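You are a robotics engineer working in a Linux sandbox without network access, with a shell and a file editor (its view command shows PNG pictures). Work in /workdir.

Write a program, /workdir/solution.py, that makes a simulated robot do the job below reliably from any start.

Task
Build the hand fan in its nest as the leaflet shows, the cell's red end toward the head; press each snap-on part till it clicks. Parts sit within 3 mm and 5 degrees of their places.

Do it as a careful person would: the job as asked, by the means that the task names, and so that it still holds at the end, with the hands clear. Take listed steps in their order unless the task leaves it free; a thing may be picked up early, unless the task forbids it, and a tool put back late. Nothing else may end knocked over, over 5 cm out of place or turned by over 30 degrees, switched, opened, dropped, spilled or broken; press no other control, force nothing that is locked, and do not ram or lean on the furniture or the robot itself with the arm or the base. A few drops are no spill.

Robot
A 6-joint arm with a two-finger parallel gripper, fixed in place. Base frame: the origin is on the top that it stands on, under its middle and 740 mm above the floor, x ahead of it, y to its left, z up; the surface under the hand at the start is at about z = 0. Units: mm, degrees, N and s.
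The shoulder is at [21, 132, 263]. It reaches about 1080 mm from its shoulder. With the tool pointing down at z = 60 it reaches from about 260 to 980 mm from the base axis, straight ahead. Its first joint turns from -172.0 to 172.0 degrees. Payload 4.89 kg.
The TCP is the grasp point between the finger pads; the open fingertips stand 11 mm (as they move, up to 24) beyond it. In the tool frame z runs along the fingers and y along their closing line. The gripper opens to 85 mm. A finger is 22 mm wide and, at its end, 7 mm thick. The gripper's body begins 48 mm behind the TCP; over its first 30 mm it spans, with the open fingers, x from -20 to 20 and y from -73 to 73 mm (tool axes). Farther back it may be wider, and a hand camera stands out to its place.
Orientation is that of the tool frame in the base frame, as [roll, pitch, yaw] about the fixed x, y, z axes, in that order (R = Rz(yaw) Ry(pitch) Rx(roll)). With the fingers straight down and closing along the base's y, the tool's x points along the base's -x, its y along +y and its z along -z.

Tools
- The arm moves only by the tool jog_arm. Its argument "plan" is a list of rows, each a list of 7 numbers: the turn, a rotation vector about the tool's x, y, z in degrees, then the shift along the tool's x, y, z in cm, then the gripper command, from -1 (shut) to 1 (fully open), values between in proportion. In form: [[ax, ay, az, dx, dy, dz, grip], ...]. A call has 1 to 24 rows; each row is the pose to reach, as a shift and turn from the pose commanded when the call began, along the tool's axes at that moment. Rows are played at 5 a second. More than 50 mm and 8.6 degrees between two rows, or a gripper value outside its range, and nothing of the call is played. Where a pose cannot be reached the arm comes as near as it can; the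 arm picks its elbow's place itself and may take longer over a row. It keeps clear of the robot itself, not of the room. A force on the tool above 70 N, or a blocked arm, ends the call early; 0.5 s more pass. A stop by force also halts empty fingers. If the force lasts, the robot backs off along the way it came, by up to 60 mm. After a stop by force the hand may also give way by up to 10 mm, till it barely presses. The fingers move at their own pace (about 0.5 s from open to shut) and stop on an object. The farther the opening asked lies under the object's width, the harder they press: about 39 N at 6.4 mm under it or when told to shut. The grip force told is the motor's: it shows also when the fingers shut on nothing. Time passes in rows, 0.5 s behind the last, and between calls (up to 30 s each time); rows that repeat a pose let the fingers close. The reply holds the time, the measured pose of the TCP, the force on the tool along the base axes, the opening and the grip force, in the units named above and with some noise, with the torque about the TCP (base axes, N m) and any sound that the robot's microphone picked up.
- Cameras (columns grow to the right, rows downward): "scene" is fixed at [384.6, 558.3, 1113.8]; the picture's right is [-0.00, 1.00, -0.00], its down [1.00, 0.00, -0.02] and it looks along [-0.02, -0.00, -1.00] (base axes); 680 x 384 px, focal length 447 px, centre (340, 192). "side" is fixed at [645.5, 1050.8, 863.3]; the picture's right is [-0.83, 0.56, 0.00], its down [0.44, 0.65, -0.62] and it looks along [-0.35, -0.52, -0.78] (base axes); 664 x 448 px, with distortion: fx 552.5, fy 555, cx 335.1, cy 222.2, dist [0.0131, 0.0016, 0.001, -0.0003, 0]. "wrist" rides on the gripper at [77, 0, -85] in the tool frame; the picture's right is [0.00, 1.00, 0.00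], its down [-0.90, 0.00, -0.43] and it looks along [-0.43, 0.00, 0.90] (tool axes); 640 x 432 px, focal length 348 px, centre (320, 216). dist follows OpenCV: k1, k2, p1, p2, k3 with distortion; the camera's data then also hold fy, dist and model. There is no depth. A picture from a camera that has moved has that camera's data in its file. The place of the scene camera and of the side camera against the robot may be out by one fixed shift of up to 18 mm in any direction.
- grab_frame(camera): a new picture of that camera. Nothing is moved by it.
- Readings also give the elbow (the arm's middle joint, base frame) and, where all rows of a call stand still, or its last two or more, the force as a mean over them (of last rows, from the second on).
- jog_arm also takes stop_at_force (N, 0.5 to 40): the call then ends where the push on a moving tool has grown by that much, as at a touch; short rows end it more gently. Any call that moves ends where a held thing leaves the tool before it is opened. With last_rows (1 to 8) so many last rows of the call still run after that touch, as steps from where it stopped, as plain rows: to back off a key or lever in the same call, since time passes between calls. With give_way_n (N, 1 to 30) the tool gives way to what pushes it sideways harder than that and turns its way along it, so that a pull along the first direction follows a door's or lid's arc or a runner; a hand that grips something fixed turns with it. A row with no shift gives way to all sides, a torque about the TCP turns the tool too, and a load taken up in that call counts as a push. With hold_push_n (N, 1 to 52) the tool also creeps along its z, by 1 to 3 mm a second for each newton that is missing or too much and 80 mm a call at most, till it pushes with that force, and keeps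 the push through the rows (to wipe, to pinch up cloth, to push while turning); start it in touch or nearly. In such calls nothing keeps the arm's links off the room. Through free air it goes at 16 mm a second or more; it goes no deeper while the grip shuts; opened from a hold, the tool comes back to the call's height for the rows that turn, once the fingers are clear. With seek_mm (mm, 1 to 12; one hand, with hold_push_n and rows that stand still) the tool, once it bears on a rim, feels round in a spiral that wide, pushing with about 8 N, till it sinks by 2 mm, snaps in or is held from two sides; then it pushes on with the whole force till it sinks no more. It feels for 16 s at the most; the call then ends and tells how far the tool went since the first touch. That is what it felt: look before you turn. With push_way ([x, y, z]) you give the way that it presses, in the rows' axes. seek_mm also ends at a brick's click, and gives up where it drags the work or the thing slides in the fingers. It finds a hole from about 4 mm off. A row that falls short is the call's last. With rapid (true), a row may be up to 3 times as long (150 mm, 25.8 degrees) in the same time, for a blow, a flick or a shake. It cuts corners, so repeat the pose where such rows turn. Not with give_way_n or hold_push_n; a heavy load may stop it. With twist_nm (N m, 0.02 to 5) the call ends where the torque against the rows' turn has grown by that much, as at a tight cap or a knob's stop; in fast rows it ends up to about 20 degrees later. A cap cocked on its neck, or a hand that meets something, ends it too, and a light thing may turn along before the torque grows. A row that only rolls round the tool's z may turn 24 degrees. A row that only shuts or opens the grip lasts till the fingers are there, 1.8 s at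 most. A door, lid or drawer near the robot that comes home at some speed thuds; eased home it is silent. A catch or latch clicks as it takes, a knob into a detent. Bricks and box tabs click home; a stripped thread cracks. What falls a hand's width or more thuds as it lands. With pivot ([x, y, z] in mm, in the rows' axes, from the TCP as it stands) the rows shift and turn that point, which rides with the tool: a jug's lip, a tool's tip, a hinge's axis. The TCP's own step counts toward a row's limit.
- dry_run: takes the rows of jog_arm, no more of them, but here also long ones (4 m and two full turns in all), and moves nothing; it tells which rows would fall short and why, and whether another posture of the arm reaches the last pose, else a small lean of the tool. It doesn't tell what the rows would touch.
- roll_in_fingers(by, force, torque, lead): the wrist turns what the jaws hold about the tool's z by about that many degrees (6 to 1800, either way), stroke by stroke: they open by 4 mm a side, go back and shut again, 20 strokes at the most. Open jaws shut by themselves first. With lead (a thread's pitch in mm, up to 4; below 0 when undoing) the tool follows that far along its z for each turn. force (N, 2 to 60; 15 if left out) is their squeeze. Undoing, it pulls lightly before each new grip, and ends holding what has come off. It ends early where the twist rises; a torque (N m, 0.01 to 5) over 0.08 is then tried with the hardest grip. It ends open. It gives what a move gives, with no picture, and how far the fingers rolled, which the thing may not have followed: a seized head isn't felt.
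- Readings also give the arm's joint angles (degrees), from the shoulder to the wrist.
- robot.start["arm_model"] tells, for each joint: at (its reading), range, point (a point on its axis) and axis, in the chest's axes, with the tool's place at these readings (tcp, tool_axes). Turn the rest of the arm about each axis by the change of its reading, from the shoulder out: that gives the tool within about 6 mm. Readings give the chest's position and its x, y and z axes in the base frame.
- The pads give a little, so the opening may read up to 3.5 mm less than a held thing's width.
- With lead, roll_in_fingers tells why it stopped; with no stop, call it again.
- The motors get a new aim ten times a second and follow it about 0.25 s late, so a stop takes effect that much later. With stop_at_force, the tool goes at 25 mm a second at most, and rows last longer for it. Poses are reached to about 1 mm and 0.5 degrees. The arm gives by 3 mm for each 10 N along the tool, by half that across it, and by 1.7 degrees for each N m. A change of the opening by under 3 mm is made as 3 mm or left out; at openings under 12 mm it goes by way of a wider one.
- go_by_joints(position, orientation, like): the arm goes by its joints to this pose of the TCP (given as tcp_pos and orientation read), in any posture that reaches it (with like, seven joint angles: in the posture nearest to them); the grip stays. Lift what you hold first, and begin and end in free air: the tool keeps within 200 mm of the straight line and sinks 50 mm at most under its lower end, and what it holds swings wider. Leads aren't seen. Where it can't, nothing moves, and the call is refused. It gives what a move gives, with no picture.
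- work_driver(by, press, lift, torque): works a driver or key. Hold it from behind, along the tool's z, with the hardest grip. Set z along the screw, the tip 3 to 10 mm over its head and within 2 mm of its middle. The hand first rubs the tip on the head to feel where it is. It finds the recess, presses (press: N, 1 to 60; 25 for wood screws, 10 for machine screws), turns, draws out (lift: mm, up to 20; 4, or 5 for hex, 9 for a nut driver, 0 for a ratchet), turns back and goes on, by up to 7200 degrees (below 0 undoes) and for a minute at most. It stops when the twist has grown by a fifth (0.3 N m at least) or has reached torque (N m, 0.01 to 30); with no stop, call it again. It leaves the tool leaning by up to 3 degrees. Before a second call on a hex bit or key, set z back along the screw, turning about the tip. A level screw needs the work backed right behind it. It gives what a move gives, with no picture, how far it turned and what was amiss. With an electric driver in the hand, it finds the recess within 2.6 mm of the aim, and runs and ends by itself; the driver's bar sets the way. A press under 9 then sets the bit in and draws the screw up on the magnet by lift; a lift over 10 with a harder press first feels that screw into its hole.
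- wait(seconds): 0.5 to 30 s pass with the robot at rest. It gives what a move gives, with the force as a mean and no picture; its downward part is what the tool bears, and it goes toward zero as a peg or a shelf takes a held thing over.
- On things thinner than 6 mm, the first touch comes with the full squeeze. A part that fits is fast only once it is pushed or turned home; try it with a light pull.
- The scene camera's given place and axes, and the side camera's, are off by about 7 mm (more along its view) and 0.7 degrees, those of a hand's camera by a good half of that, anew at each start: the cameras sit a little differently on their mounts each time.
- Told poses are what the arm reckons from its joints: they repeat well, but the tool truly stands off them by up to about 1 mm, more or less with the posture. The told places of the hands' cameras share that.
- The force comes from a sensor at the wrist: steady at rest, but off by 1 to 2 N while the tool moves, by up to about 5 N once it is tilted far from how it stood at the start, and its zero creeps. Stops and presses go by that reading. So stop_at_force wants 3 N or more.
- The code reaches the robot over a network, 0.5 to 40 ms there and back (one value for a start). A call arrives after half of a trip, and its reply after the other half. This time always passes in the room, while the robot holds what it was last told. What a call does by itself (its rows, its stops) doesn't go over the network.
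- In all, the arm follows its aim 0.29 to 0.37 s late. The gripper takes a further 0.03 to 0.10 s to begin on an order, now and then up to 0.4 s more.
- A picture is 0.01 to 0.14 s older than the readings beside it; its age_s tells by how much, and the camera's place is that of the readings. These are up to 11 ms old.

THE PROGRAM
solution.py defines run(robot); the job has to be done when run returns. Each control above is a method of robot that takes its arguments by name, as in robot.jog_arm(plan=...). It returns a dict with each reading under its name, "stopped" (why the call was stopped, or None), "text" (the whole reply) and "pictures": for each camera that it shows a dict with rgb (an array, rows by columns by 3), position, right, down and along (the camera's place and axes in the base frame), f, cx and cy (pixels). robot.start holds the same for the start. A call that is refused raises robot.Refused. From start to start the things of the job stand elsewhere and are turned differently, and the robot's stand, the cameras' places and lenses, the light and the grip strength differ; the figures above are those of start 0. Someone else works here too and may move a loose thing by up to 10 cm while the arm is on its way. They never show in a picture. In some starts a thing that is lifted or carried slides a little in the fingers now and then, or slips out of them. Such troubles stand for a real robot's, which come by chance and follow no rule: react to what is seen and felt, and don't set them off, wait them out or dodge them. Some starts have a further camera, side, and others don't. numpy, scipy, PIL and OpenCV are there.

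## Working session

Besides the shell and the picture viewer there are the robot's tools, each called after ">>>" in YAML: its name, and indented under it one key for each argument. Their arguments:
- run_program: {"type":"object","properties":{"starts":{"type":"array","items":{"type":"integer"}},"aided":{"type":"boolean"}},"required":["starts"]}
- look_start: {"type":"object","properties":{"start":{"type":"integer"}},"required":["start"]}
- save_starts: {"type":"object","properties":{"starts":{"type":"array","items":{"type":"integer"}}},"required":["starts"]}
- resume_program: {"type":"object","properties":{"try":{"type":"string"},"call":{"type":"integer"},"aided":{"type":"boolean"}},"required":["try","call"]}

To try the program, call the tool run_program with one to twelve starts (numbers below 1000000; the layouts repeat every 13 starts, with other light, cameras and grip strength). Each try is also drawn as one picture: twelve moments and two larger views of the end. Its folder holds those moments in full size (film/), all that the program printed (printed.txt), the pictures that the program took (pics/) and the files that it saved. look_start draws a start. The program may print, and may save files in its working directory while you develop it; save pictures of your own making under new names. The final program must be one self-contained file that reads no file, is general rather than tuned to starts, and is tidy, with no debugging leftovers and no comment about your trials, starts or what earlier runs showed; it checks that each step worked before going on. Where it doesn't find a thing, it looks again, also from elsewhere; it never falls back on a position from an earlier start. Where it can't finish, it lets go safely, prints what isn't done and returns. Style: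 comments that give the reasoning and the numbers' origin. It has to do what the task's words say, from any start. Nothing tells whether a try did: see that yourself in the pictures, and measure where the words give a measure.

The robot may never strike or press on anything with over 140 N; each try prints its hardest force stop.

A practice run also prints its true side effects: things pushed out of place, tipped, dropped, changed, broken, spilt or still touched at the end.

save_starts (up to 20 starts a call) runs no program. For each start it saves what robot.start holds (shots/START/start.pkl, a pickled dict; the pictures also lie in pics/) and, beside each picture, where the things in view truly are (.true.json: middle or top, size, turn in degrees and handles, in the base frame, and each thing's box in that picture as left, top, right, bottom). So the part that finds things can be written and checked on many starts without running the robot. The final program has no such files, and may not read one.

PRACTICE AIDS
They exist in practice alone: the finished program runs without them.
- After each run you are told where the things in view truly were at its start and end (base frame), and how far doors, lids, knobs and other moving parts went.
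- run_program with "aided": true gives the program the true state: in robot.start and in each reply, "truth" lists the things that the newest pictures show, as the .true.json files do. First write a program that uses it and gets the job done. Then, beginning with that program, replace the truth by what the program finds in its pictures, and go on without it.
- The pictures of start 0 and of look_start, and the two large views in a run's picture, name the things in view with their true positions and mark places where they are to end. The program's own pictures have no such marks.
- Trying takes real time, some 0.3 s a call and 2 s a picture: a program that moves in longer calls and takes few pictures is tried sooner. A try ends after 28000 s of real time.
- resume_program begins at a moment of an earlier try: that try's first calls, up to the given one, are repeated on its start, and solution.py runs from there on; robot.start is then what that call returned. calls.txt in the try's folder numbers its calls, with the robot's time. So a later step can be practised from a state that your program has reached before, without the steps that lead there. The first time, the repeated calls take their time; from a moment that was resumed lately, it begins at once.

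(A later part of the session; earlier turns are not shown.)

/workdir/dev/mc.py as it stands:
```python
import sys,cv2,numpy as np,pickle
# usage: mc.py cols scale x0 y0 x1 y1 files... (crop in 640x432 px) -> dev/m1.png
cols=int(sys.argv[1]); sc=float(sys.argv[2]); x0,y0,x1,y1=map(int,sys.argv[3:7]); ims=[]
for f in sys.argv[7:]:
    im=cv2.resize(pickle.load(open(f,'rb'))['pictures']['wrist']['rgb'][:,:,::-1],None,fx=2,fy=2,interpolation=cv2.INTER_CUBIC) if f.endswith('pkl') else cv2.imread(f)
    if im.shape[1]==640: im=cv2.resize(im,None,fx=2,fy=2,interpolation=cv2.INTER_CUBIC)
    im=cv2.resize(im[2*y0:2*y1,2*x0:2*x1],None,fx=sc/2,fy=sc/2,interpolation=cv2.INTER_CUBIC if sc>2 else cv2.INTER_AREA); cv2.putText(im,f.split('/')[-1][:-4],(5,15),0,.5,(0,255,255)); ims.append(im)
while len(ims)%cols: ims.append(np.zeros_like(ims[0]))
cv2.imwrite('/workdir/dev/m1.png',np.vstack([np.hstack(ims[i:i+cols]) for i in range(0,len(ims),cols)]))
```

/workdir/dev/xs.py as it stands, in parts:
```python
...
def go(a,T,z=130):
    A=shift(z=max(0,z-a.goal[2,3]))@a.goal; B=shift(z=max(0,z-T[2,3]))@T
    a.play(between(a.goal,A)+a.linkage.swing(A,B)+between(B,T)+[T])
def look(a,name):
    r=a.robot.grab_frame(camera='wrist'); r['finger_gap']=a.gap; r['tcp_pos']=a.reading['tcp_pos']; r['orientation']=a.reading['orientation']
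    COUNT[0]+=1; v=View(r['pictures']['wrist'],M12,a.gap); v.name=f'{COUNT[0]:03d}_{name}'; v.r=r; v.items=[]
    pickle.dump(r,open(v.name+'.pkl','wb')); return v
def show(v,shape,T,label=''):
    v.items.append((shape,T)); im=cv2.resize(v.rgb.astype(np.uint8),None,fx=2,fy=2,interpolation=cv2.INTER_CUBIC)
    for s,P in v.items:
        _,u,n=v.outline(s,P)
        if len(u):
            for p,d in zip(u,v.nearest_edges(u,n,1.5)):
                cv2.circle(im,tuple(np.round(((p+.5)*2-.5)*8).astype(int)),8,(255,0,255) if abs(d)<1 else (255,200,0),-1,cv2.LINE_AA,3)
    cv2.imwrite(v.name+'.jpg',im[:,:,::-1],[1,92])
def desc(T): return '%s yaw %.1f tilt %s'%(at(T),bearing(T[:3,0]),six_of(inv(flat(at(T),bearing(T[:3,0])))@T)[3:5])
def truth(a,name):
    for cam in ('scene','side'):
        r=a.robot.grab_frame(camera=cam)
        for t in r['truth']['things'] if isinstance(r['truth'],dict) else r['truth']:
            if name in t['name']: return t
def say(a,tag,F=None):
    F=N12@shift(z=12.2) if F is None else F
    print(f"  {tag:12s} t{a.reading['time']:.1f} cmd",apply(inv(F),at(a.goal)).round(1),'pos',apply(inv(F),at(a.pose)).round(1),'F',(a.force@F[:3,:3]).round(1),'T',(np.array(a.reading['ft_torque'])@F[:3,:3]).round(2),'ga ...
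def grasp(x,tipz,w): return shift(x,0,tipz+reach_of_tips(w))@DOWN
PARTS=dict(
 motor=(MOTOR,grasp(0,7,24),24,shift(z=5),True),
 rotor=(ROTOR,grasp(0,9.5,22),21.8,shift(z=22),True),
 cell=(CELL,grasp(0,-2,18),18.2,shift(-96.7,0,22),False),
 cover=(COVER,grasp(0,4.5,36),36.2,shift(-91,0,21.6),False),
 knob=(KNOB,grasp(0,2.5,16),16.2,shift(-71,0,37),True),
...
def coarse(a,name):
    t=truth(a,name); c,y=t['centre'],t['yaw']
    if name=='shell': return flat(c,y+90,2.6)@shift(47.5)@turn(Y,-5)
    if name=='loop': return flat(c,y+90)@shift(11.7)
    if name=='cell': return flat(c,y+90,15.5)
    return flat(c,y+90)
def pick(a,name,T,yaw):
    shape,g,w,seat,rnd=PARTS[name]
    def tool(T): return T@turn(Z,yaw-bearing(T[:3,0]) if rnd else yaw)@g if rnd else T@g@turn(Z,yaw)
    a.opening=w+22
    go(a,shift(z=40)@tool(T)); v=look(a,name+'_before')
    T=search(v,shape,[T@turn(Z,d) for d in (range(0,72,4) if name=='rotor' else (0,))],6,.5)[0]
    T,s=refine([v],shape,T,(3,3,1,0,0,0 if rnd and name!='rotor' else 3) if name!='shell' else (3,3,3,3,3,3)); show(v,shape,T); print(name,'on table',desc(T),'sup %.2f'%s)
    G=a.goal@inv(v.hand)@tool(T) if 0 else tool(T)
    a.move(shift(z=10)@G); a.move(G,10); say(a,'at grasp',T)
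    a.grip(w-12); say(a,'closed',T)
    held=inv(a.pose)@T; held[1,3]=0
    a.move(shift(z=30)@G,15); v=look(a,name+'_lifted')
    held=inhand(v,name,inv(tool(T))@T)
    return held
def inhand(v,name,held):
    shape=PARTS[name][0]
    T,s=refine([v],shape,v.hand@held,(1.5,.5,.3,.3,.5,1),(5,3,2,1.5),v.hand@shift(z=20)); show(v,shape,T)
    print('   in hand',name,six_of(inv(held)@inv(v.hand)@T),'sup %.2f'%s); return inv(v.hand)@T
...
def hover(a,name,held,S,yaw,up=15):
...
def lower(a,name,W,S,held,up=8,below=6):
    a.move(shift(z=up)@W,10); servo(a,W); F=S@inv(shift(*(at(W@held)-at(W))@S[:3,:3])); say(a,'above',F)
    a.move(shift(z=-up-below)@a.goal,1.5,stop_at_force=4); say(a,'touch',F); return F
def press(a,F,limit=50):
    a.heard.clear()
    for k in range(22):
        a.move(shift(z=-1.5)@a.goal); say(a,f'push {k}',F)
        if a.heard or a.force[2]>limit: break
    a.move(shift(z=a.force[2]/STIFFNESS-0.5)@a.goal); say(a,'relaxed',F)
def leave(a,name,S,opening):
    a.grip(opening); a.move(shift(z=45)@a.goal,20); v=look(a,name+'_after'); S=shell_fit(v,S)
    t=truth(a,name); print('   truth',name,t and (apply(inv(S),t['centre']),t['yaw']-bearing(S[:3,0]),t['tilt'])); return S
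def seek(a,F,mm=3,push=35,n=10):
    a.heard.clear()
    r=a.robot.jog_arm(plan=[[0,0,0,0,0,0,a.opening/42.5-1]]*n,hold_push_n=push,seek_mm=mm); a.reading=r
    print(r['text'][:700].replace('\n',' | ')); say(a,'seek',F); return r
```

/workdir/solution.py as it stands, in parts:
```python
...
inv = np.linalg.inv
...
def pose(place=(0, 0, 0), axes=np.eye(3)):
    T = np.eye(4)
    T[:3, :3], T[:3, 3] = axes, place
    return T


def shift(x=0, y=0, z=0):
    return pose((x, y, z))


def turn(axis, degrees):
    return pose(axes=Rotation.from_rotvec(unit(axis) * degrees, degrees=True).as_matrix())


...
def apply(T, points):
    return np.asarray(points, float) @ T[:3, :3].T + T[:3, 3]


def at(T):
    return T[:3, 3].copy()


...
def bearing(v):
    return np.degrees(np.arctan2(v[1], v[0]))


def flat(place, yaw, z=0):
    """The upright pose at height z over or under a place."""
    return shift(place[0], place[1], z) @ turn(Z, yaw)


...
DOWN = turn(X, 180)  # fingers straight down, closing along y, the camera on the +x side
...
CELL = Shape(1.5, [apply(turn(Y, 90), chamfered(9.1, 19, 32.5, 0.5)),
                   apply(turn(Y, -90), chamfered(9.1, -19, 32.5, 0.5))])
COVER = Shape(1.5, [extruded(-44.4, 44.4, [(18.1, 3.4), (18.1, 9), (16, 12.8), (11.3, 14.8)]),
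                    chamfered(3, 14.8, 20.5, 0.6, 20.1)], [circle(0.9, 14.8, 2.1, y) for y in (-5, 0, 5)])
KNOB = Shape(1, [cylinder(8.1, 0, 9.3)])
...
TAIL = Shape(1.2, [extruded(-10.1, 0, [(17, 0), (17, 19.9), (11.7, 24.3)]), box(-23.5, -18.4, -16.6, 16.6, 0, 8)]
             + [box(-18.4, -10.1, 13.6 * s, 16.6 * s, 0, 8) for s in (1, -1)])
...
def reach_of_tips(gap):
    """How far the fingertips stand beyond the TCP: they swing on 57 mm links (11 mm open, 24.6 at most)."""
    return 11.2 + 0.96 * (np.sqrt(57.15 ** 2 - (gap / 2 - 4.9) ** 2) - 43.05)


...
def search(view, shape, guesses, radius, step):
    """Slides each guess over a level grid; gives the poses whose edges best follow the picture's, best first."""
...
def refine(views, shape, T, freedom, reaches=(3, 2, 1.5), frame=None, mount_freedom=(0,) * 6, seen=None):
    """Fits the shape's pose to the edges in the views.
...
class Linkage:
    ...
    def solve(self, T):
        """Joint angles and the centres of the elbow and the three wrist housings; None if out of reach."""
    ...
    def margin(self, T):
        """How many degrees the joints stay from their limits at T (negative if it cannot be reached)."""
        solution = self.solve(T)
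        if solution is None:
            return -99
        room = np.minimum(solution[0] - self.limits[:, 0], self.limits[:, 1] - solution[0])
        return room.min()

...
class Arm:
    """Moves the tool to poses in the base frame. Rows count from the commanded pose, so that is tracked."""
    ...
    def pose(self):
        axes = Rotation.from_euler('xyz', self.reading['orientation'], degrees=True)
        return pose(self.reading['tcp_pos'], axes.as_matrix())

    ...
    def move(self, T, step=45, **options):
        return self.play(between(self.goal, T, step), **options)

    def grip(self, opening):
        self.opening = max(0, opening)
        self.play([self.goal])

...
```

>>> resume_program:
  try: "runs/016_start12"
  call: 138
  aided: true

```text
start 12: the program ran to its end; ended at 193 s after 28 calls; force stops 0; side effects: none; picture: runs/017_start12/film.png
truly, at the start (base frame, mm): rear shell middle [378.0, -368.0, 18.0], turned -74.0 degrees; circuit board middle [753.0, -229.0, 3.0], turned 160.0 degrees; fan motor middle [405.0, 45.0, 12.0], turned 123.0 degrees; small rotor middle [254.0, 110.0, 8.0], turned 128.0 degrees; battery cell middle [657.0, -352.0, 15.0], turned -32.0 degrees; handle cover middle [573.0, -470.0, 10.0], turned -18.0 degrees; speed knob middle [878.0, -423.0, 5.0], turned -33.0 degrees; tail loop middle [207.0, -65.0, 12.0], turned -151.0 degrees; front guard middle [787.0, -516.0, 6.0], turned -164.0 degrees; hub cap middle [497.0, -528.0, 5.0], turned -147.0 degrees; hand fan leaflet middle [796.0, -23.0, 133.0], turned -47.0 degrees; shell rest middle [446.0, -91.0, 8.0], turned -45.0 degrees
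truly, at the end (base frame, mm): rear shell middle [589.0, -189.0, 33.0], turned -45.0 degrees; circuit board middle [583.0, -195.0, 35.0], turned -45.0 degrees; fan motor middle [622.0, -155.0, 29.0], turned 168.0 degrees; small rotor middle [622.0, -156.0, 41.0], turned 173.0 degrees; battery cell middle [657.0, -352.0, 15.0], turned -32.0 degrees; handle cover middle [573.0, -470.0, 10.0], turned -18.0 degrees; speed knob middle [878.0, -423.0, 5.0], turned -33.0 degrees; tail loop middle [207.0, -65.0, 12.0], turned -151.0 degrees; front guard middle [787.0, -516.0, 6.0], turned -164.0 degrees; hub cap middle [497.0, -528.0, 5.0], turned -147.0 degrees; cell holder middle [638.0, -341.0, 7.0], turned -32.0 degrees; shell rest middle [446.0, -91.0, 8.0], turned -45.0 degrees; hand fan leaflet middle [796.0, -23.0, 133.0], turned -47.0 degrees
.8] pos [-53.9  -0.7  22.8] F [-0.4  1.   1.5] T [-0.08 -0.09 -0.  ] gap 26.0 51.7 
  push 0       t176.0 cmd [-54.   -0.3  21.3] pos [-53.9  -0.7  22.7] F [-0.7  1.1  3.8] T [-0.08 -0.09 -0.01] gap 26.0 52.3 
  push 1       t176.9 cmd [-54.   -0.3  19.8] pos [-53.9  -0.5  22.5] F [-1.   3.2  9. ] T [-0.08 -0.05 -0.01] gap 26.0 52.2 
  push 2       t177.7 cmd [-54.   -0.3  18.3] pos [-53.7  -0.2  18.2] F [-0.5 -0.1  1.2] T [-0.01 -0.06 -0.01] gap 26.0 52.0 
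  push 3       t178.6 cmd [-54.   -0.3  16.8] pos [-53.7  -0.2  17.3] F [-0.6 -0.4  1.7] T [ 0.07 -0.1   0.  ] gap 26.0 51.7 
  push 4       t179.4 cmd [-54.   -0.3  15.3] pos [-53.8  -0.4  15.1] F [-0.6  0.6  2. ] T [-0.11 -0.11  0.02] gap 26.0 52.1 
  push 5       t180.2 cmd [-54.   -0.3  13.8] pos [-53.8  -0.3  14.1] F [-0.5  0.3  1.7] T [-0.06 -0.1   0.01] gap 26.0 51.8 
  push 6       t181.1 cmd [-54.   -0.3  12.3] pos [-53.6  -0.5  12.8] F [-0.5  0.8  4.2] T [-0.06 -0.09  0.01] gap 26.0 52.1 
  push 7       t181.9 cmd [-54.   -0.3  10.8] pos [-53.6  -0.5  12.7] F [-0.9  2.   7.5] T [-0.08 -0.08  0.01] gap 26.0 51.8 
  push 8       t182.8 cmd [-54.   -0.3   9.3] pos [-53.7  -0.4  12.7] F [-1.2  2.7 10.1] T [-0.07 -0.07 -0.  ] gap 26.0 51.6 
  push 9       t183.7 cmd [-54.   -0.3   7.8] pos [-53.6  -0.4  12.7] F [-1.8  4.6 15.1] T [-0.08 -0.08 -0.  ] gap 26.0 51.8 
  push 10      t184.5 cmd [-54.   -0.3   6.3] pos [-53.5  -0.4  12.4] F [-2.   4.9 16.9] T [-0.07 -0.09 -0.01] gap 26.0 52.1 
  push 11      t185.3 cmd [-54.   -0.3   4.8] pos [-53.5  -0.4  12.4] F [-2.5  6.  20.1] T [-0.11 -0.08 -0.01] gap 26.0 52.1 
  push 12      t186.2 cmd [-54.   -0.3   3.3] pos [-53.5  -0.4  12.3] F [-3.2  7.3 25.5] T [ 0.01 -0.08 -0.01] gap 26.0 52.5 
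  push 13      t187.1 cmd [-54.   -0.3   1.8] pos [-53.5  -0.4  12.3] F [-3.3  7.9 28.2] T [ 0.06 -0.08  0.  ] gap 26.0 51.6 
  push 14      t187.9 cmd [-54.   -0.3   0.3] pos [-53.3  -0.4  12.3] F [-3.7  9.4 33.2] T [ 0.11 -0.08  0.  ] gap 26.0 51.9 
  push 15      t188.7 cmd [-54.   -0.3  -1.2] pos [-53.1  -0.3  11.9] F [-4.  10.2 35.9] T [ 0.13 -0.06  0.01] gap 26.0 51.9 
  push 16      t189.6 cmd [-54.   -0.3  -2.7] pos [-53.1  -0.3  11.9] F [-4.7 11.5 40.7] T [ 0.06 -0.06  0.03] gap 26.0 51.8 
  relaxed      t190.4 cmd [-54.   -0.3   9. ] pos [-53.1  -0.3  11.9] F [-1.4  2.5 10.1] T [-0.06 -0.09  0.02] gap 26.0 52.2 
   shell in nest [-0.14 -0.21 12.44  0.01 -0.03  0.17] sup 0.96
   truth board (array([-56.7 ,  -0.73,  22.59]), np.float64(-90.04329317642603), 2)
```

```bash
cd /workdir/runs/017_start12; head -8 printed.txt; ls; python3 ../../dev/mc.py 3 3 230 150 410 340 00[2-5]*.pkl; tail -3 calls.txt
```

```text
   shell in nest [-0.23 -0.05 12.18 -0.05  0.12 -0.16] sup 0.80
  above        t173.1 cmd [-54.   -0.3  28.6] pos [-54.1  -0.6  28.1] F [-0.2  0.2  2.3] T [-0.05 -0.04 -0.01] gap 26.0 52.2 
  touch        t175.1 cmd [-54.   -0.3  22.8] pos [-53.9  -0.7  22.8] F [-0.4  1.   1.5] T [-0.08 -0.09 -0.  ] gap 26.0 51.7 
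  push 0       t176.0 cmd [-54.   -0.3  21.3] pos [-53.9  -0.7  22.7] F [-0.7  1.1  3.8] T [-0.08 -0.09 -0.01] gap 26.0 52.3 
  push 1       t176.9 cmd [-54.   -0.3  19.8] pos [-53.9  -0.5  22.5] F [-1.   3.2  9. ] T [-0.08 -0.05 -0.01] gap 26.0 52.2 
  push 2       t177.7 cmd [-54.   -0.3  18.3] pos [-53.7  -0.2  18.2] F [-0.5 -0.1  1.2] T [-0.01 -0.06 -0.01] gap 26.0 52.0 
  push 3       t178.6 cmd [-54.   -0.3  16.8] pos [-53.7  -0.2  17.3] F [-0.6 -0.4  1.7] T [ 0.07 -0.1   0.  ] gap 26.0 51.7 
  push 4       t179.4 cmd [-54.   -0.3  15.3] pos [-53.8  -0.4  15.1] F [-0.6  0.6  2. ] T [-0.11 -0.11  0.02] gap 26.0 52.1 
001_hover.jpg
001_hover.pkl
002_above.pkl
003_touch.pkl
004_pressed.pkl
005_board_after.jpg
005_board_after.pkl
calls.txt
film
film.png
pics
printed.txt
solution.py
164 193.2 s jog_arm
165 193.2 s grab_frame
166 193.3 s grab_frame
```

View /workdir/dev/m1.png

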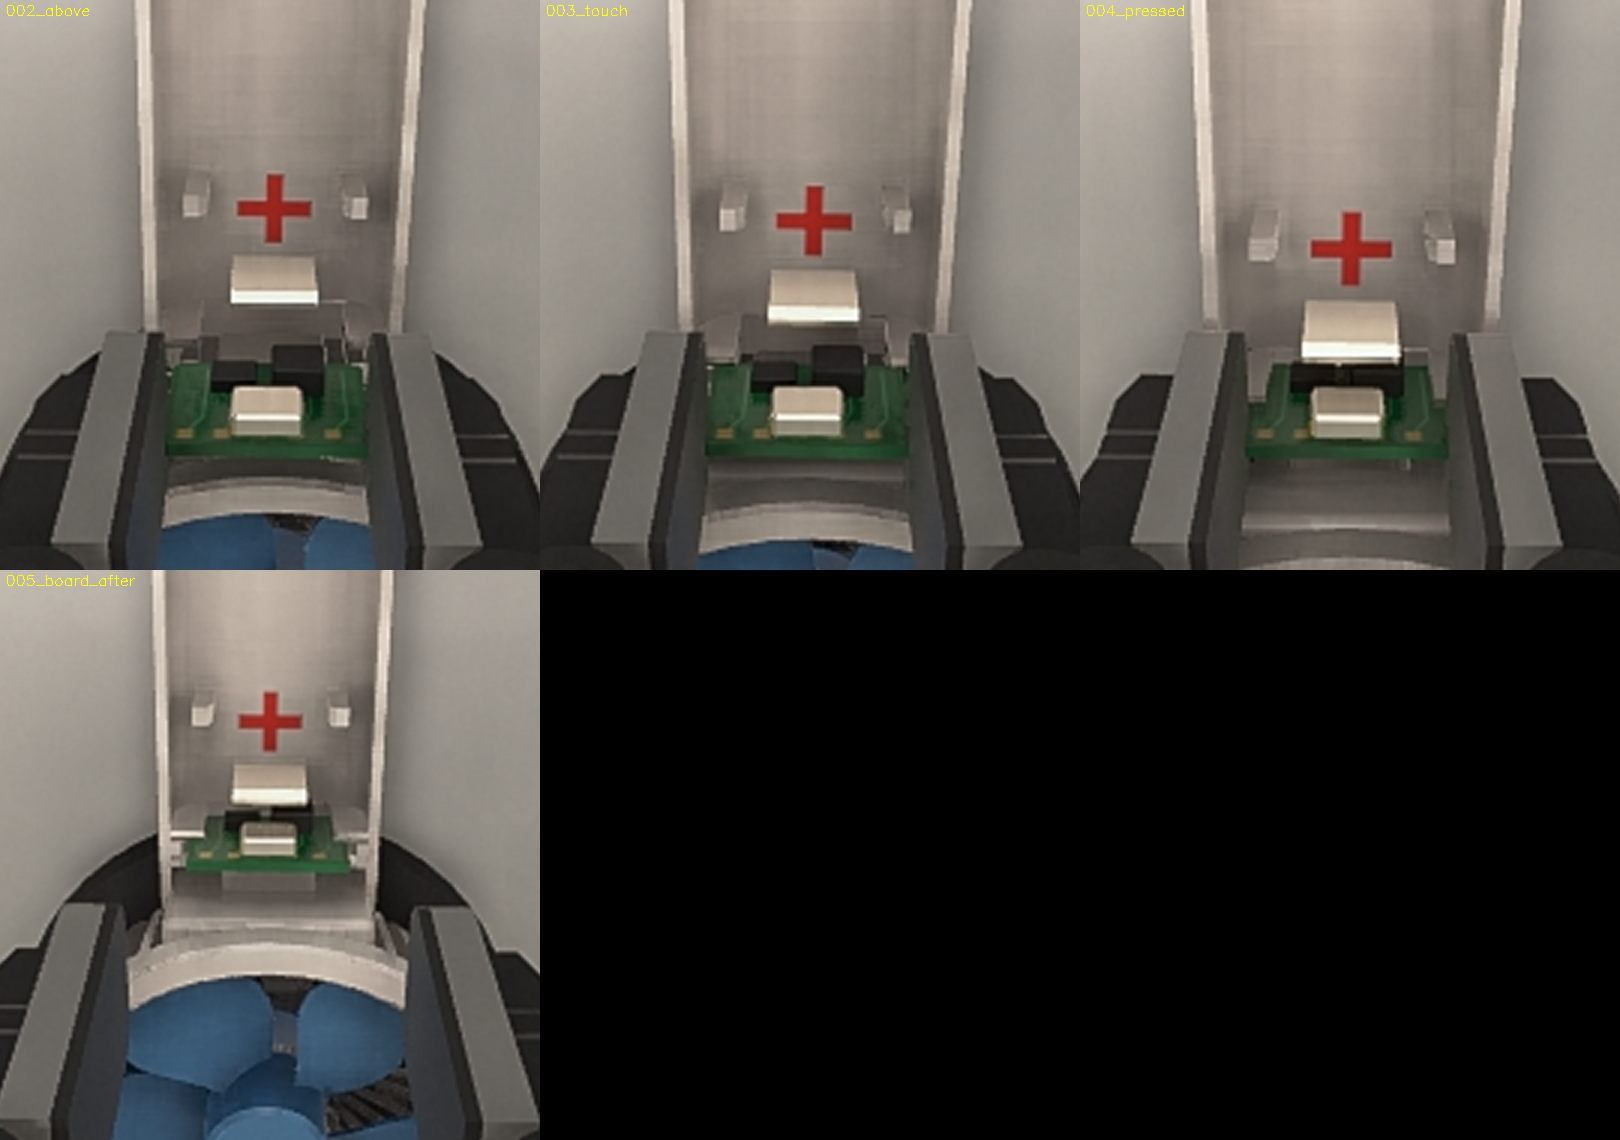

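```bash
cd /workdir
cat > dev/e13.py <<'E'
def run(robot):
    a=Arm(robot); a.opening=40; S=N12@shift(z=12.2)
    name='cell'; PARTS[name]=(CELL,grasp(0,-2,18),18.2,shift(-96.7,0,22),False)
    held=pick(a,name,coarse(a,name),180)
    W,S,held=hover(a,name,held,S,180,16); F=lower(a,name,W,S,held,12); look(a,'touch')
    a.grip(26); say(a,'open',F); look(a,'open'); a.move(shift(z=30)@a.goal,20); v=look(a,'dropped'); t=truth(a,name); print('truth',apply(inv(S),t['centre']),t['tilt'])
    a.grip(0); F=S@shift(z=reach_of_tips(0))
    a.move(S@shift(-96.7,0,42+reach_of_tips(0))@DOWN@turn(Z,180)); say(a,'over',F)
    a.move(shift(z=-20)@a.goal,1.5,stop_at_force=4); say(a,'touch',F)
    press(a,F,45); S=leave(a,name,S,0)
E
cat src/[a-e]_*.py dev/xs.py dev/e13.py > solution.py
```

```text
(no output)
```

>>> resume_program:
  try: "runs/017_start12"
  call: 163
  aided: true

```text
start 12: the program ran to its end; ended at 219 s after 33 calls; force stops 0; side effects: none; picture: runs/018_start12/film.png
truly, at the start (base frame, mm): rear shell middle [378.0, -368.0, 18.0], turned -74.0 degrees; circuit board middle [753.0, -229.0, 3.0], turned 160.0 degrees; fan motor middle [405.0, 45.0, 12.0], turned 123.0 degrees; small rotor middle [254.0, 110.0, 8.0], turned 128.0 degrees; battery cell middle [657.0, -352.0, 15.0], turned -32.0 degrees; handle cover middle [573.0, -470.0, 10.0], turned -18.0 degrees; speed knob middle [878.0, -423.0, 5.0], turned -33.0 degrees; tail loop middle [207.0, -65.0, 12.0], turned -151.0 degrees; front guard middle [787.0, -516.0, 6.0], turned -164.0 degrees; hub cap middle [497.0, -528.0, 5.0], turned -147.0 degrees; hand fan leaflet middle [796.0, -23.0, 133.0], turned -47.0 degrees; shell rest middle [446.0, -91.0, 8.0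], turned -45.0 degrees
truly, at the end (base frame, mm): rear shell middle [589.0, -189.0, 33.0], turned -45.0 degrees; circuit board middle [583.0, -195.0, 35.0], turned -45.0 degrees; small rotor middle [622.0, -156.0, 41.0], turned 173.0 degrees; battery cell middle [554.0, -224.0, 34.0], turned -45.0 degrees; handle cover middle [573.0, -470.0, 10.0], turned -18.0 degrees; speed knob middle [878.0, -423.0, 5.0], turned -33.0 degrees; tail loop middle [207.0, -65.0, 12.0], turned -151.0 degrees; front guard middle [787.0, -516.0, 6.0], turned -164.0 degrees; hub cap middle [497.0, -528.0, 5.0], turned -147.0 degrees; cell holder middle [638.0, -341.0, 7.0], turned -32.0 degrees; shell rest middle [446.0, -91.0, 8.0], turned -45.0 degrees; hand fan leaflet middle [796.0, -23.0, 133.0], turned -47.0 degrees
cell on table [ 657.11 -351.9    17.05] yaw 57.9 tilt [0. 0.] sup 0.94
  at grasp     t196.4 cmd [ 0.1 -0.2 22.1] pos [ 0.1 -0.4 21.7] F [-0.1  0.4  1.6] T [-0.05 -0.01  0.02] gap 40.9 0.1 
  closed       t197.5 cmd [ 0.1 -0.2 22.1] pos [ 0.1 -0.4 21.7] F [-0.2  0.   1.6] T [ 0.02 -0.03  0.02] gap 17.9 52.9 
   in hand cell [-0.66  0.15  0.23 -0.01  0.17 -0.02] sup 0.90
   in hand cell [ 0.3   0.1  -0.15 -0.01  0.38 -0.16] sup 0.90
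   shell in nest [-0.4  -0.18 12.32  0.09  0.16  0.16] sup 0.91
  above        t204.8 cmd [-97.5  -0.6  31.9] pos [-97.7  -0.9  31.7] F [-0.6 -0.4  0.6] T [ 0.07 -0.04  0.03] gap 17.9 52.9 
  touch        t206.3 cmd [-97.5  -0.6  27.6] pos [-97.6  -1.   27.6] F [-0.1  0.4  0.8] T [-0.06  0.    0.02] gap 17.9 52.8 
  open         t207.4 cmd [-97.5  -0.8  28.1] pos [-97.6  -1.   28.7] F [-0.4 -0.1  0.9] T [ 0.01 -0.01  0.01] gap 26.9 0.1 
truth [-97.54  -0.72  26.4 ] 8
  over         t210.5 cmd [-96.7   0.   42. ] pos [-97.2   0.3  42.3] F [-0.4  0.4  1.8] T [-0.07 -0.03  0.03] gap 0.0 42.5 
  touch        t212.7 cmd [-96.7  -0.   34.3] pos [-97.1   0.   34.3] F [-0.6  0.   1.2] T [-0.01 -0.06  0.02] gap 0.0 42.4 
  push 0       t213.6 cmd [-96.6   0.   33.5] pos [-96.5   0.   34.2] F [-0.5  0.2  3.8] T [ 0.05 -0.04  0.02] gap 0.0 42.4 
  push 1       t214.4 cmd [-96.6   0.   32. ] pos [-96.5   0.   34. ] F [-1.2  0.5  6.8] T [ 0.04 -0.09  0.03] gap 0.0 43.2 
  push 2       t215.2 cmd [-96.6   0.   30.5] pos [-96.3  -0.5  32. ] F [-0.7 -0.3  6.5] T [ 0.04 -0.05  0.03] gap 0.0 42.8 
  push 3       t216.1 cmd [-96.6   0.   29. ] pos [-96.5  -0.4  29.8] F [-1.1  0.2  4.3] T [-0.04 -0.06  0.02] gap 0.0 43.3 snap
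  relaxed      t216.9 cmd [-96.6   0.   29.8] pos [-96.8   0.4  29.8] F [-0.2 -0.5  2.1] T [ 0.01 -0.04  0.03] gap 0.0 42.1 
   shell in nest [-0.34 -0.07 12.28  0.09  0.16 -0.01] sup 0.98
   truth cell (array([-97.58,  -1.13,  21.45]), np.float64(-89.85760230587147), 0)
```

```bash
cd /workdir/runs/018_start12; ls; python3 ../../dev/mc.py 4 1.2 150 60 490 432 00[123]*.jpg 00[4-7]*.pkl; tail -4 calls.txt
```

```text
001_cell_before.jpg
001_cell_before.pkl
002_cell_lifted.jpg
002_cell_lifted.pkl
003_cell_hover.jpg
003_cell_hover.pkl
004_touch.pkl
005_open.pkl
006_dropped.pkl
007_cell_after.jpg
007_cell_after.pkl
calls.txt
film
film.png
pics
printed.txt
solution.py
193 217.8 s jog_arm
194 219.0 s jog_arm
195 219.1 s grab_frame
196 219.1 s grab_frame
```

View /workdir/dev/m1.png

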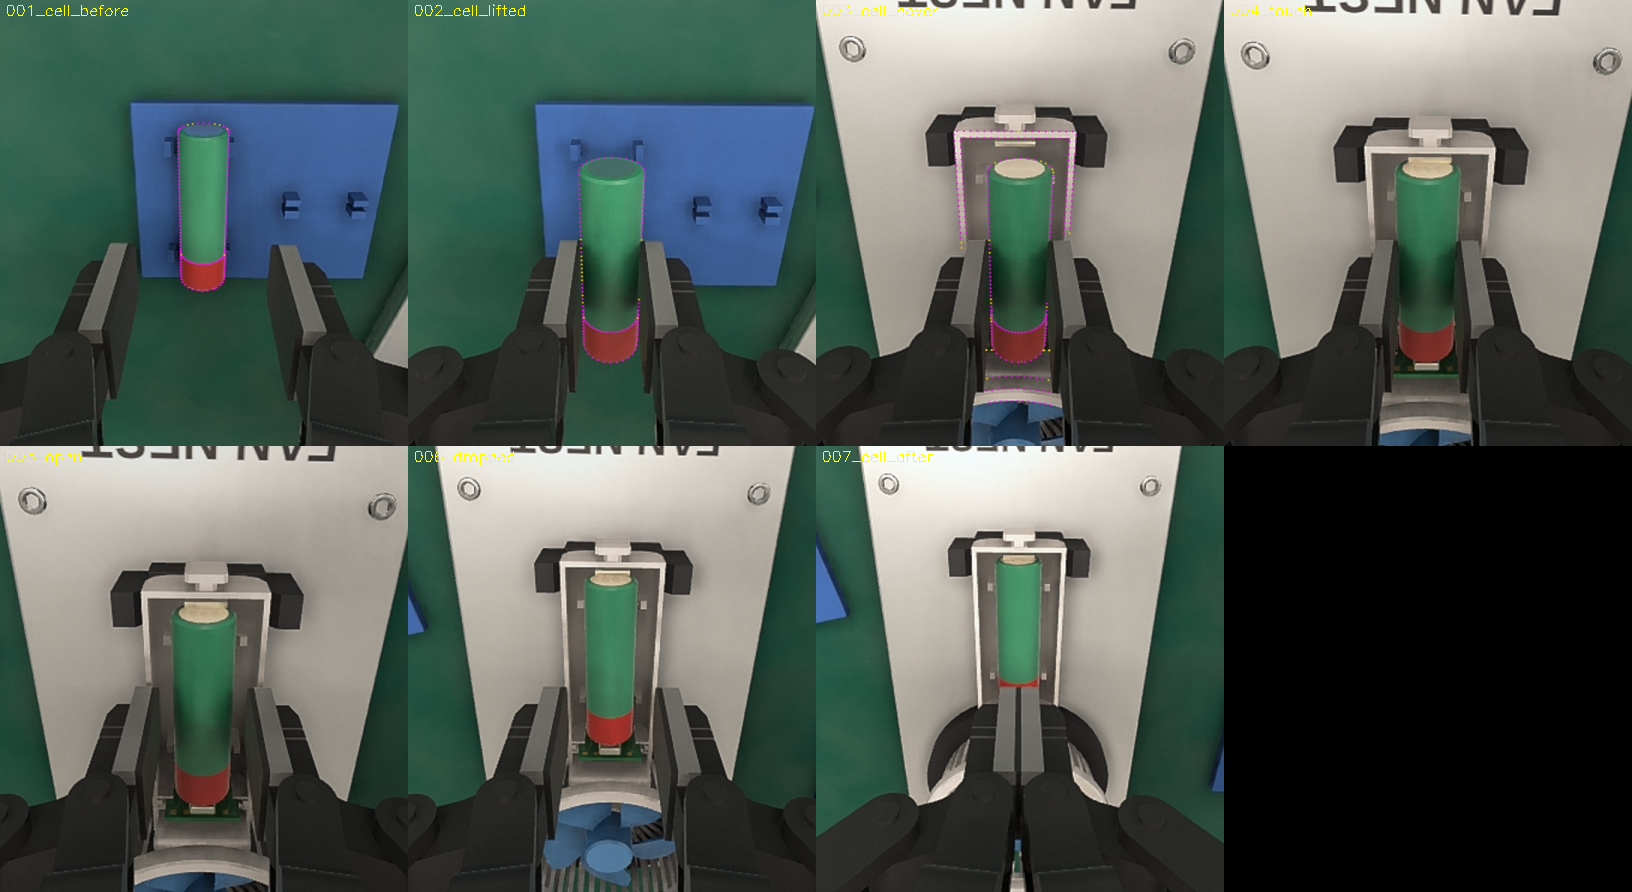

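```bash
cd /workdir
sed -i 's/(3,3,1,0,0,0 if rnd/(3,3,.15,0,0,0 if rnd/; s/(1.5,.5,.3,.3,.5,1)/(1.5,.5,.15,.3,.5,1)/' dev/xs.py
cat > dev/e14.py <<'E'
def run(robot):
    a=Arm(robot); a.opening=40; S=N12@shift(z=12.2)
    name='cover'; PARTS[name]=(COVER,grasp(0,2.5,36),36.2,shift(-91,0,22.5),False)
    held=pick(a,name,coarse(a,name),180)
    W,S,held=hover(a,name,held,S,180,18); F=lower(a,name,W,S,held,12); look(a,'touch')
    press(a,F,50); look(a,'pressed'); S=leave(a,name,S,50)
E
cat src/[a-e]_*.py dev/xs.py dev/e14.py > solution.py
```

```text
(no output)
```

>>> resume_program:
  try: "runs/018_start12"
  call: 194
  aided: true

```text
start 12: the program ran to its end; ended at 245 s after 30 calls; force stops 0; side effects: none; picture: runs/019_start12/film.png
truly, at the start (base frame, mm): rear shell middle [378.0, -368.0, 18.0], turned -74.0 degrees; circuit board middle [753.0, -229.0, 3.0], turned 160.0 degrees; fan motor middle [405.0, 45.0, 12.0], turned 123.0 degrees; small rotor middle [254.0, 110.0, 8.0], turned 128.0 degrees; battery cell middle [657.0, -352.0, 15.0], turned -32.0 degrees; handle cover middle [573.0, -470.0, 10.0], turned -18.0 degrees; speed knob middle [878.0, -423.0, 5.0], turned -33.0 degrees; tail loop middle [207.0, -65.0, 12.0], turned -151.0 degrees; front guard middle [787.0, -516.0, 6.0], turned -164.0 degrees; hub cap middle [497.0, -528.0, 5.0], turned -147.0 degrees; hand fan leaflet middle [796.0, -23.0, 133.0], turned -47.0 degrees; shell rest middle [446.0, -91.0, 8.0], turned -45.0 degrees
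truly, at the end (base frame, mm): rear shell middle [589.0, -189.0, 33.0], turned -45.0 degrees; fan motor middle [622.0, -155.0, 29.0], turned 168.0 degrees; small rotor middle [622.0, -156.0, 41.0], turned 173.0 degrees; battery cell middle [554.0, -224.0, 34.0], turned -45.0 degrees; handle cover middle [558.0, -220.0, 45.0], turned -45.0 degrees; speed knob middle [878.0, -423.0, 5.0], turned -33.0 degrees; tail loop middle [207.0, -65.0, 12.0], turned -151.0 degrees; front guard middle [787.0, -516.0, 6.0], turned -164.0 degrees; hub cap middle [497.0, -528.0, 5.0], turned -147.0 degrees; cell holder middle [638.0, -341.0, 7.0], turned -32.0 degrees; shell rest middle [446.0, -91.0, 8.0], turned -45.0 degrees; hand fan leaflet middle [796.0, -23.0, 133.0], turned -47.0 degrees
cover on table [ 573.01 -468.91    0.14] yaw 71.6 tilt [0. 0.] sup 0.99
  at grasp     t223.6 cmd [ 0.   0.  25.8] pos [ 0.6 -0.3 26. ] F [-0.3  0.1  1.4] T [-0.01 -0.    0.01] gap 58.8 0.1 
  closed       t224.6 cmd [ 0.   0.  25.8] pos [ 0.6 -0.3 26. ] F [-0.4  0.2  1.8] T [-0.   -0.05  0.01] gap 36.1 53.0 
   in hand cover [-1.58  0.07 -0.19 -0.07 -0.12 -0.13] sup 0.90
   in hand cover [ 0.09  0.01 -0.14 -0.02 -0.07  0.01] sup 0.86
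   shell in nest [-0.45 -0.25 12.38  0.09  0.16 -0.02] sup 0.87
  above        t232.5 cmd [-91.7   0.1  32.4] pos [-91.3   0.3  32.7] F [-0.5 -0.2  1.6] T [ 0.   -0.06  0.01] gap 36.1 52.6 
  touch        t234.8 cmd [-91.7   0.   23.2] pos [-91.6  -0.3  23.2] F [-0.4  0.4  1.6] T [-0.06 -0.04  0.02] gap 36.1 52.3 
  push 0       t235.7 cmd [-91.6  -0.2  22.4] pos [-91.6  -0.4  23.2] F [-0.4  0.6  3.9] T [-0.06 -0.04  0.03] gap 36.1 53.3 
  push 1       t236.5 cmd [-91.6  -0.2  20.9] pos [-91.5  -0.7  23.1] F [-0.5  1.4  8.5] T [-0.02 -0.04  0.02] gap 36.1 52.3 
  push 2       t237.4 cmd [-91.6  -0.2  19.4] pos [-91.6  -0.8  23.1] F [ 0.3  0.7 11. ] T [-0.01 -0.06  0.02] gap 36.1 52.6 
  push 3       t238.2 cmd [-91.6  -0.2  17.9] pos [-91.5  -0.9  23. ] F [ 0.4  1.7 16.1] T [-0.02 -0.08  0.02] gap 36.1 53.2 
  push 4       t239.1 cmd [-91.6  -0.2  16.4] pos [-91.7  -0.8  22.8] F [ 0.4  3.3 18.8] T [-0.07 -0.04  0.04] gap 36.1 52.5 
  push 5       t239.9 cmd [-91.6  -0.2  14.9] pos [-91.5  -0.7  22.7] F [-2.   3.8 23.5] T [-0.06 -0.    0.07] gap 36.1 53.0 
  push 6       t240.8 cmd [-91.6  -0.2  13.4] pos [-91.5  -0.8  22.6] F [-0.6  5.9 26.5] T [-0.07 -0.08  0.13] gap 36.1 52.5 
  push 7       t241.6 cmd [-91.6  -0.2  11.9] pos [-91.5  -0.5  21.9] F [-0.7  5.3 29.7] T [ 0.19 -0.09  0.11] gap 36.1 52.9 snap
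  relaxed      t242.5 cmd [-91.6  -0.2  20.3] pos [-91.5  -0.4  22. ] F [ 0.8 -1.5  6.5] T [ 0.   -0.11  0.1 ] gap 36.1 53.0 
   shell in nest [-0.47 -0.01 12.59  0.13  0.04 -0.23] sup 0.62
   truth cover (array([-91.75,  -1.49,  32.35]), np.float64(-89.63585671705118), 0)
```

```bash
cd /workdir; tail -4 runs/019_start12/calls.txt
cat > dev/e15.py <<'E'
def run(robot):
    a=Arm(robot); a.opening=40; S=N12@shift(z=12.2); a.linkage.limits[2][0]=10
    name='knob'; PARTS[name]=(KNOB,grasp(0,2.5,16),16.2,shift(-71,0,37),True)
    T=coarse(a,name); r=bearing(at(T)-[60,0,0])
    G=flat(at(T),r+180)@shift(z=2)@turn(Y,10)@shift(-2,0,reach_of_tips(16)+1.5)@DOWN@turn(Z,180); print(a.linkage.margin(G),a.linkage.margin(shift(z=60)@G))
    go(a,shift(z=40)@G,100); v=look(a,'far'); T2,s=refine([v],KNOB,search(v,KNOB,[T],4,.5)[0],(3,3,.1,0,0,0)); show(v,KNOB,T2); print(desc(T2),s); G=pose(at(T2)-at(T))@G
    a.move(G,10); say(a,'at',T); a.grip(6); say(a,'closed',T); a.move(shift(z=20)@G); D=shift(-100,50,0)@G
    a.move(shift(z=20)@D); a.move(shift(z=3)@D); a.move(shift(z=-2)@D,2,stop_at_force=3); a.grip(36); a.move(shift(z=50)@a.goal)
    held=pick(a,name,coarse(a,name),180)
    W,S,held=hover(a,name,held,S,180,18); F=lower(a,name,W,S,held,12); look(a,'touch')
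    seek(a,F,3,35); a.goal=a.pose; look(a,'pressed'); S=leave(a,name,S,28)
    name='loop'; T=coarse(a,name)
    for lean in range(0,56,2):
        G=T@shift(-5,0,5)@turn(Y,lean)@shift(-8,0,reach_of_tips(34)+3)@DOWN
        if a.linkage.margin(G)>1: break
    print('lean',lean,at(G),a.linkage.solve(G)); a.opening=54
    go(a,shift(z=40)@G); v=look(a,name+'_tilt'); T2,s=refine([v],TAIL,search(v,TAIL,[T],4,.5)[0],(3,3,.1,0,0,3)); show(v,TAIL,T2); print(desc(T2),s); G=T2@inv(T)@G
    a.move(G,10); say(a,'at',T); a.grip(24); say(a,'closed',T); look(a,name+'_tilt')
    a.move(shift(z=20)@G); D=shift(150,-130,0)@G
    a.move(shift(z=20)@D); a.move(shift(z=4)@D);a.move(shift(z=-2)@D,2,stop_at_force=3); say(a,'set',T); a.grip(54); a.move(shift(z=50)@a.goal)
    PARTS[name]=(TAIL,grasp(-12,4,34),34,shift(-135.6,0,11),False)
    held=pick(a,name,coarse(a,name),180)
    W,S,held=hover(a,name,held,S,180,32)
E
cat src/[a-e]_*.py dev/xs.py dev/e15.py > solution.py
```

```text
221 244.0 s jog_arm
222 245.2 s jog_arm
223 245.3 s grab_frame
224 245.3 s grab_frame
```

>>> resume_program:
  try: "runs/019_start12"
  call: 222
  aided: true

```text
start 12: the program crashed; ended at 308 s after 41 calls; force stops 0; side effects: hf tail is still touched; picture: runs/020_start12/film.png
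truly, at the start (base frame, mm): rear shell middle [378.0, -368.0, 18.0], turned -74.0 degrees; circuit board middle [753.0, -229.0, 3.0], turned 160.0 degrees; fan motor middle [405.0, 45.0, 12.0], turned 123.0 degrees; small rotor middle [254.0, 110.0, 8.0], turned 128.0 degrees; battery cell middle [657.0, -352.0, 15.0], turned -32.0 degrees; handle cover middle [573.0, -470.0, 10.0], turned -18.0 degrees; speed knob middle [878.0, -423.0, 5.0], turned -33.0 degrees; tail loop middle [207.0, -65.0, 12.0], turned -151.0 degrees; front guard middle [787.0, -516.0, 6.0], turned -164.0 degrees; hub cap middle [497.0, -528.0, 5.0], turned -147.0 degrees; hand fan leaflet middle [796.0, -23.0, 133.0], turned -47.0 degrees; shell rest middle [446.0, -91.0, 8.0], turned -45.0 degrees
truly, at the end (base frame, mm): rear shell middle [589.0, -189.0, 33.0], turned -45.0 degrees; small rotor middle [622.0, -156.0, 41.0], turned 173.0 degrees; battery cell middle [554.0, -224.0, 34.0], turned -45.0 degrees; handle cover middle [558.0, -219.0, 45.0], turned -45.0 degrees; speed knob middle [572.0, -205.0, 54.0], turned 12.0 degrees; tail loop middle [236.0, -92.0, 32.0], turned -151.0 degrees; front guard middle [787.0, -516.0, 6.0], turned -164.0 degrees; hub cap middle [497.0, -528.0, 5.0], turned -147.0 degrees; shell rest middle [446.0, -91.0, 8.0], turned -45.0 degrees
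 0.52
  above        t278.1 cmd [-71.6  -0.6  48.6] pos [-71.7  -0.7  48.1] F [-0.4  0.1  2. ] T [-0.02 -0.04  0.03] gap 15.7 52.0 
  touch        t281.0 cmd [-71.5  -0.6  36.3] pos [-71.2  -1.3  36.3] F [-0.  -0.   2.6] T [-0.02  0.01  0.04] gap 15.7 52.6 
time: 291.2 | tcp_pos: [571.2, -204.5, 75.9] | orientation: [-178.0, 0.8, -134.9] | wrist_force: [-0.4, 0.1, 3.0] | mean force: [-0.13, -0.14, 9.55] | ft_torque: [0.07, 0.01, 0.04] | finger_gap: 15.7 | grip_force: 52.8 | joint angles: [-36.1, 28.4, 0.0, 117.0, 147.5, 89.5, -81.2] | elbow: [227.9, -113.8, 636.9] | joints allow a turn about the tool's z of: [250.0, -90.0] | the tool went since the first touch: [-1.0, 0.5, -1.1] | chest position: [0.0, -0.1, 263.1] | chest axes: [[1.0, 0.0, 0.0], [0.0, 1.0, 0.0], [0.0, 0.0, 1.0]] | heard: snap | stopped in row 10: it sank and bears again, or is held from two sides; the commanded pose is now the measured one
  seek         t291.2 cmd [-71.5  -0.6  36.3] pos [-71.6   0.   35. ] F [-0.3 -0.   9.5] T [ 0.06 -0.04  0.04] gap 15.7 52.8 snap
   shell in nest [-1.81 -0.08 13.69 -0.13  0.34 -0.21] sup 0.70
   truth knob (array([-70.12,  -0.71,  39.9 ]), np.float64(-32.656588278357155), 0)
lean 34 [214.21 -78.02  31.44] (array([-68.81,  15.03, 154.81, 136.08,  94.36, 173.52]), array([[  99.85, -102.87,  673.56],
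       [ 124.85, -167.35,  287.71],
       [ 249.79, -118.9 ,  287.71],
       [ 279.85, -196.42,  232.15]]))
[211.98 -73.29   0.27] yaw -60.0 tilt [0. 0.] 0.6549295774647887
  at           t304.8 cmd [ 1.1  0.4 31.7] pos [ 1.3 -0.1 31.2] F [-0.3 -1.   0.7] T [ 0.06 -0.16 -0.05] gap 54.9 0.0 
  closed       t306.1 cmd [ 1.1  0.4 31.7] pos [ 1.3 -0.1 31.3] F [-0.6 -0.9  0.8] T [ 0.06 -0.18 -0.05] gap 34.4 53.0 
Traceback (most recent call last):
  File "solution.py", line 590, in run
    a.move(shift(z=20)@D); a.move(shift(z=4)@D);a.move(shift(z=-2)@D,2,stop_at_force=3); say(a,'set',T); a.grip(54); a.move(shift(z=50)@a.goal)
    ~~~~~~^^^^^^^^^^^^^^^
  File "solution.py", line 467, in move
    return self.play(between(self.goal, T, step), **options)
           ~~~~~~~~~^^^^^^^^^^^^^^^^^^^^^^^^^^^^^^^^^^^^^^^^
  File "solution.py", line 460, in play
    raise Trouble('the arm fell short of a pose')
<run_path>.Trouble: the arm fell short of a pose
```

```bash
cd /workdir/runs/020_start12; head -12 printed.txt; ls; python3 ../../dev/mc.py 4 1.2 150 60 490 432 00[1234]*.jpg 00[56]*.pkl 007*.jpg 008*.jpg; tail -6 calls.txt
```

```text
3.659223410859312 3.659223410859312
[ 877.99 -422.17   -0.01] yaw 57.0 tilt [0. 0.] 0.9204545454545454
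  at           t255.3 cmd [ 0.4  3.  28.1] pos [-0.3  3.2 28.1] F [-0.2 -0.5  1.5] T [ 0.12 -0.    0.03] gap 39.5 0.1 
  closed       t256.4 cmd [ 0.4  3.  28.1] pos [-0.5  3.3 28.3] F [-0.4 -0.2  1.7] T [ 0.04 -0.07  0.05] gap 16.0 45.6 
knob on table [ 779.37 -372.26   -0.  ] yaw 57.0 tilt [0. 0.] sup 0.97
  at grasp     t272.2 cmd [ 0.   0.  27.2] pos [-0.4 -0.  27.3] F [-0.8 -0.2  1.6] T [ 0.03 -0.09  0.03] gap 39.2 0.0 
  closed       t273.4 cmd [ 0.   0.  27.2] pos [-0.4  0.1 27.2] F [-0.7 -0.   1.8] T [ 0.01 -0.05  0.03] gap 15.7 52.6 
   in hand knob [ 0.18  0.12 -0.02 -0.05 -0.11 -0.18] sup 0.78
   in hand knob [-0.18 -0.   -0.08  0.27  0.24  0.11] sup 0.69
   shell in nest [-0.83  0.58 13.   -0.13  0.48  0.17] sup 0.52
  above        t278.1 cmd [-71.6  -0.6  48.6] pos [-71.7  -0.7  48.1] F [-0.4  0.1  2. ] T [-0.02 -0.04  0.03] gap 15.7 52.0 
  touch        t281.0 cmd [-71.5  -0.6  36.3] pos [-71.2  -1.3  36.3] F [-0.  -0.   2.6] T [-0.02  0.01  0.04] gap 15.7 52.6 
001_far.jpg
001_far.pkl
002_knob_before.jpg
002_knob_before.pkl
003_knob_lifted.jpg
003_knob_lifted.pkl
004_knob_hover.jpg
004_knob_hover.pkl
005_touch.pkl
006_pressed.pkl
007_knob_after.jpg
007_knob_after.pkl
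008_loop_tilt.jpg
008_loop_tilt.pkl
009_loop_tilt.pkl
calls.txt
film
film.png
pics
printed.txt
solution.py
258 303.3 s grab_frame
259 304.8 s jog_arm
260 306.1 s jog_arm
261 306.1 s grab_frame
262 306.9 s jog_arm
263 308.0 s jog_arm
```

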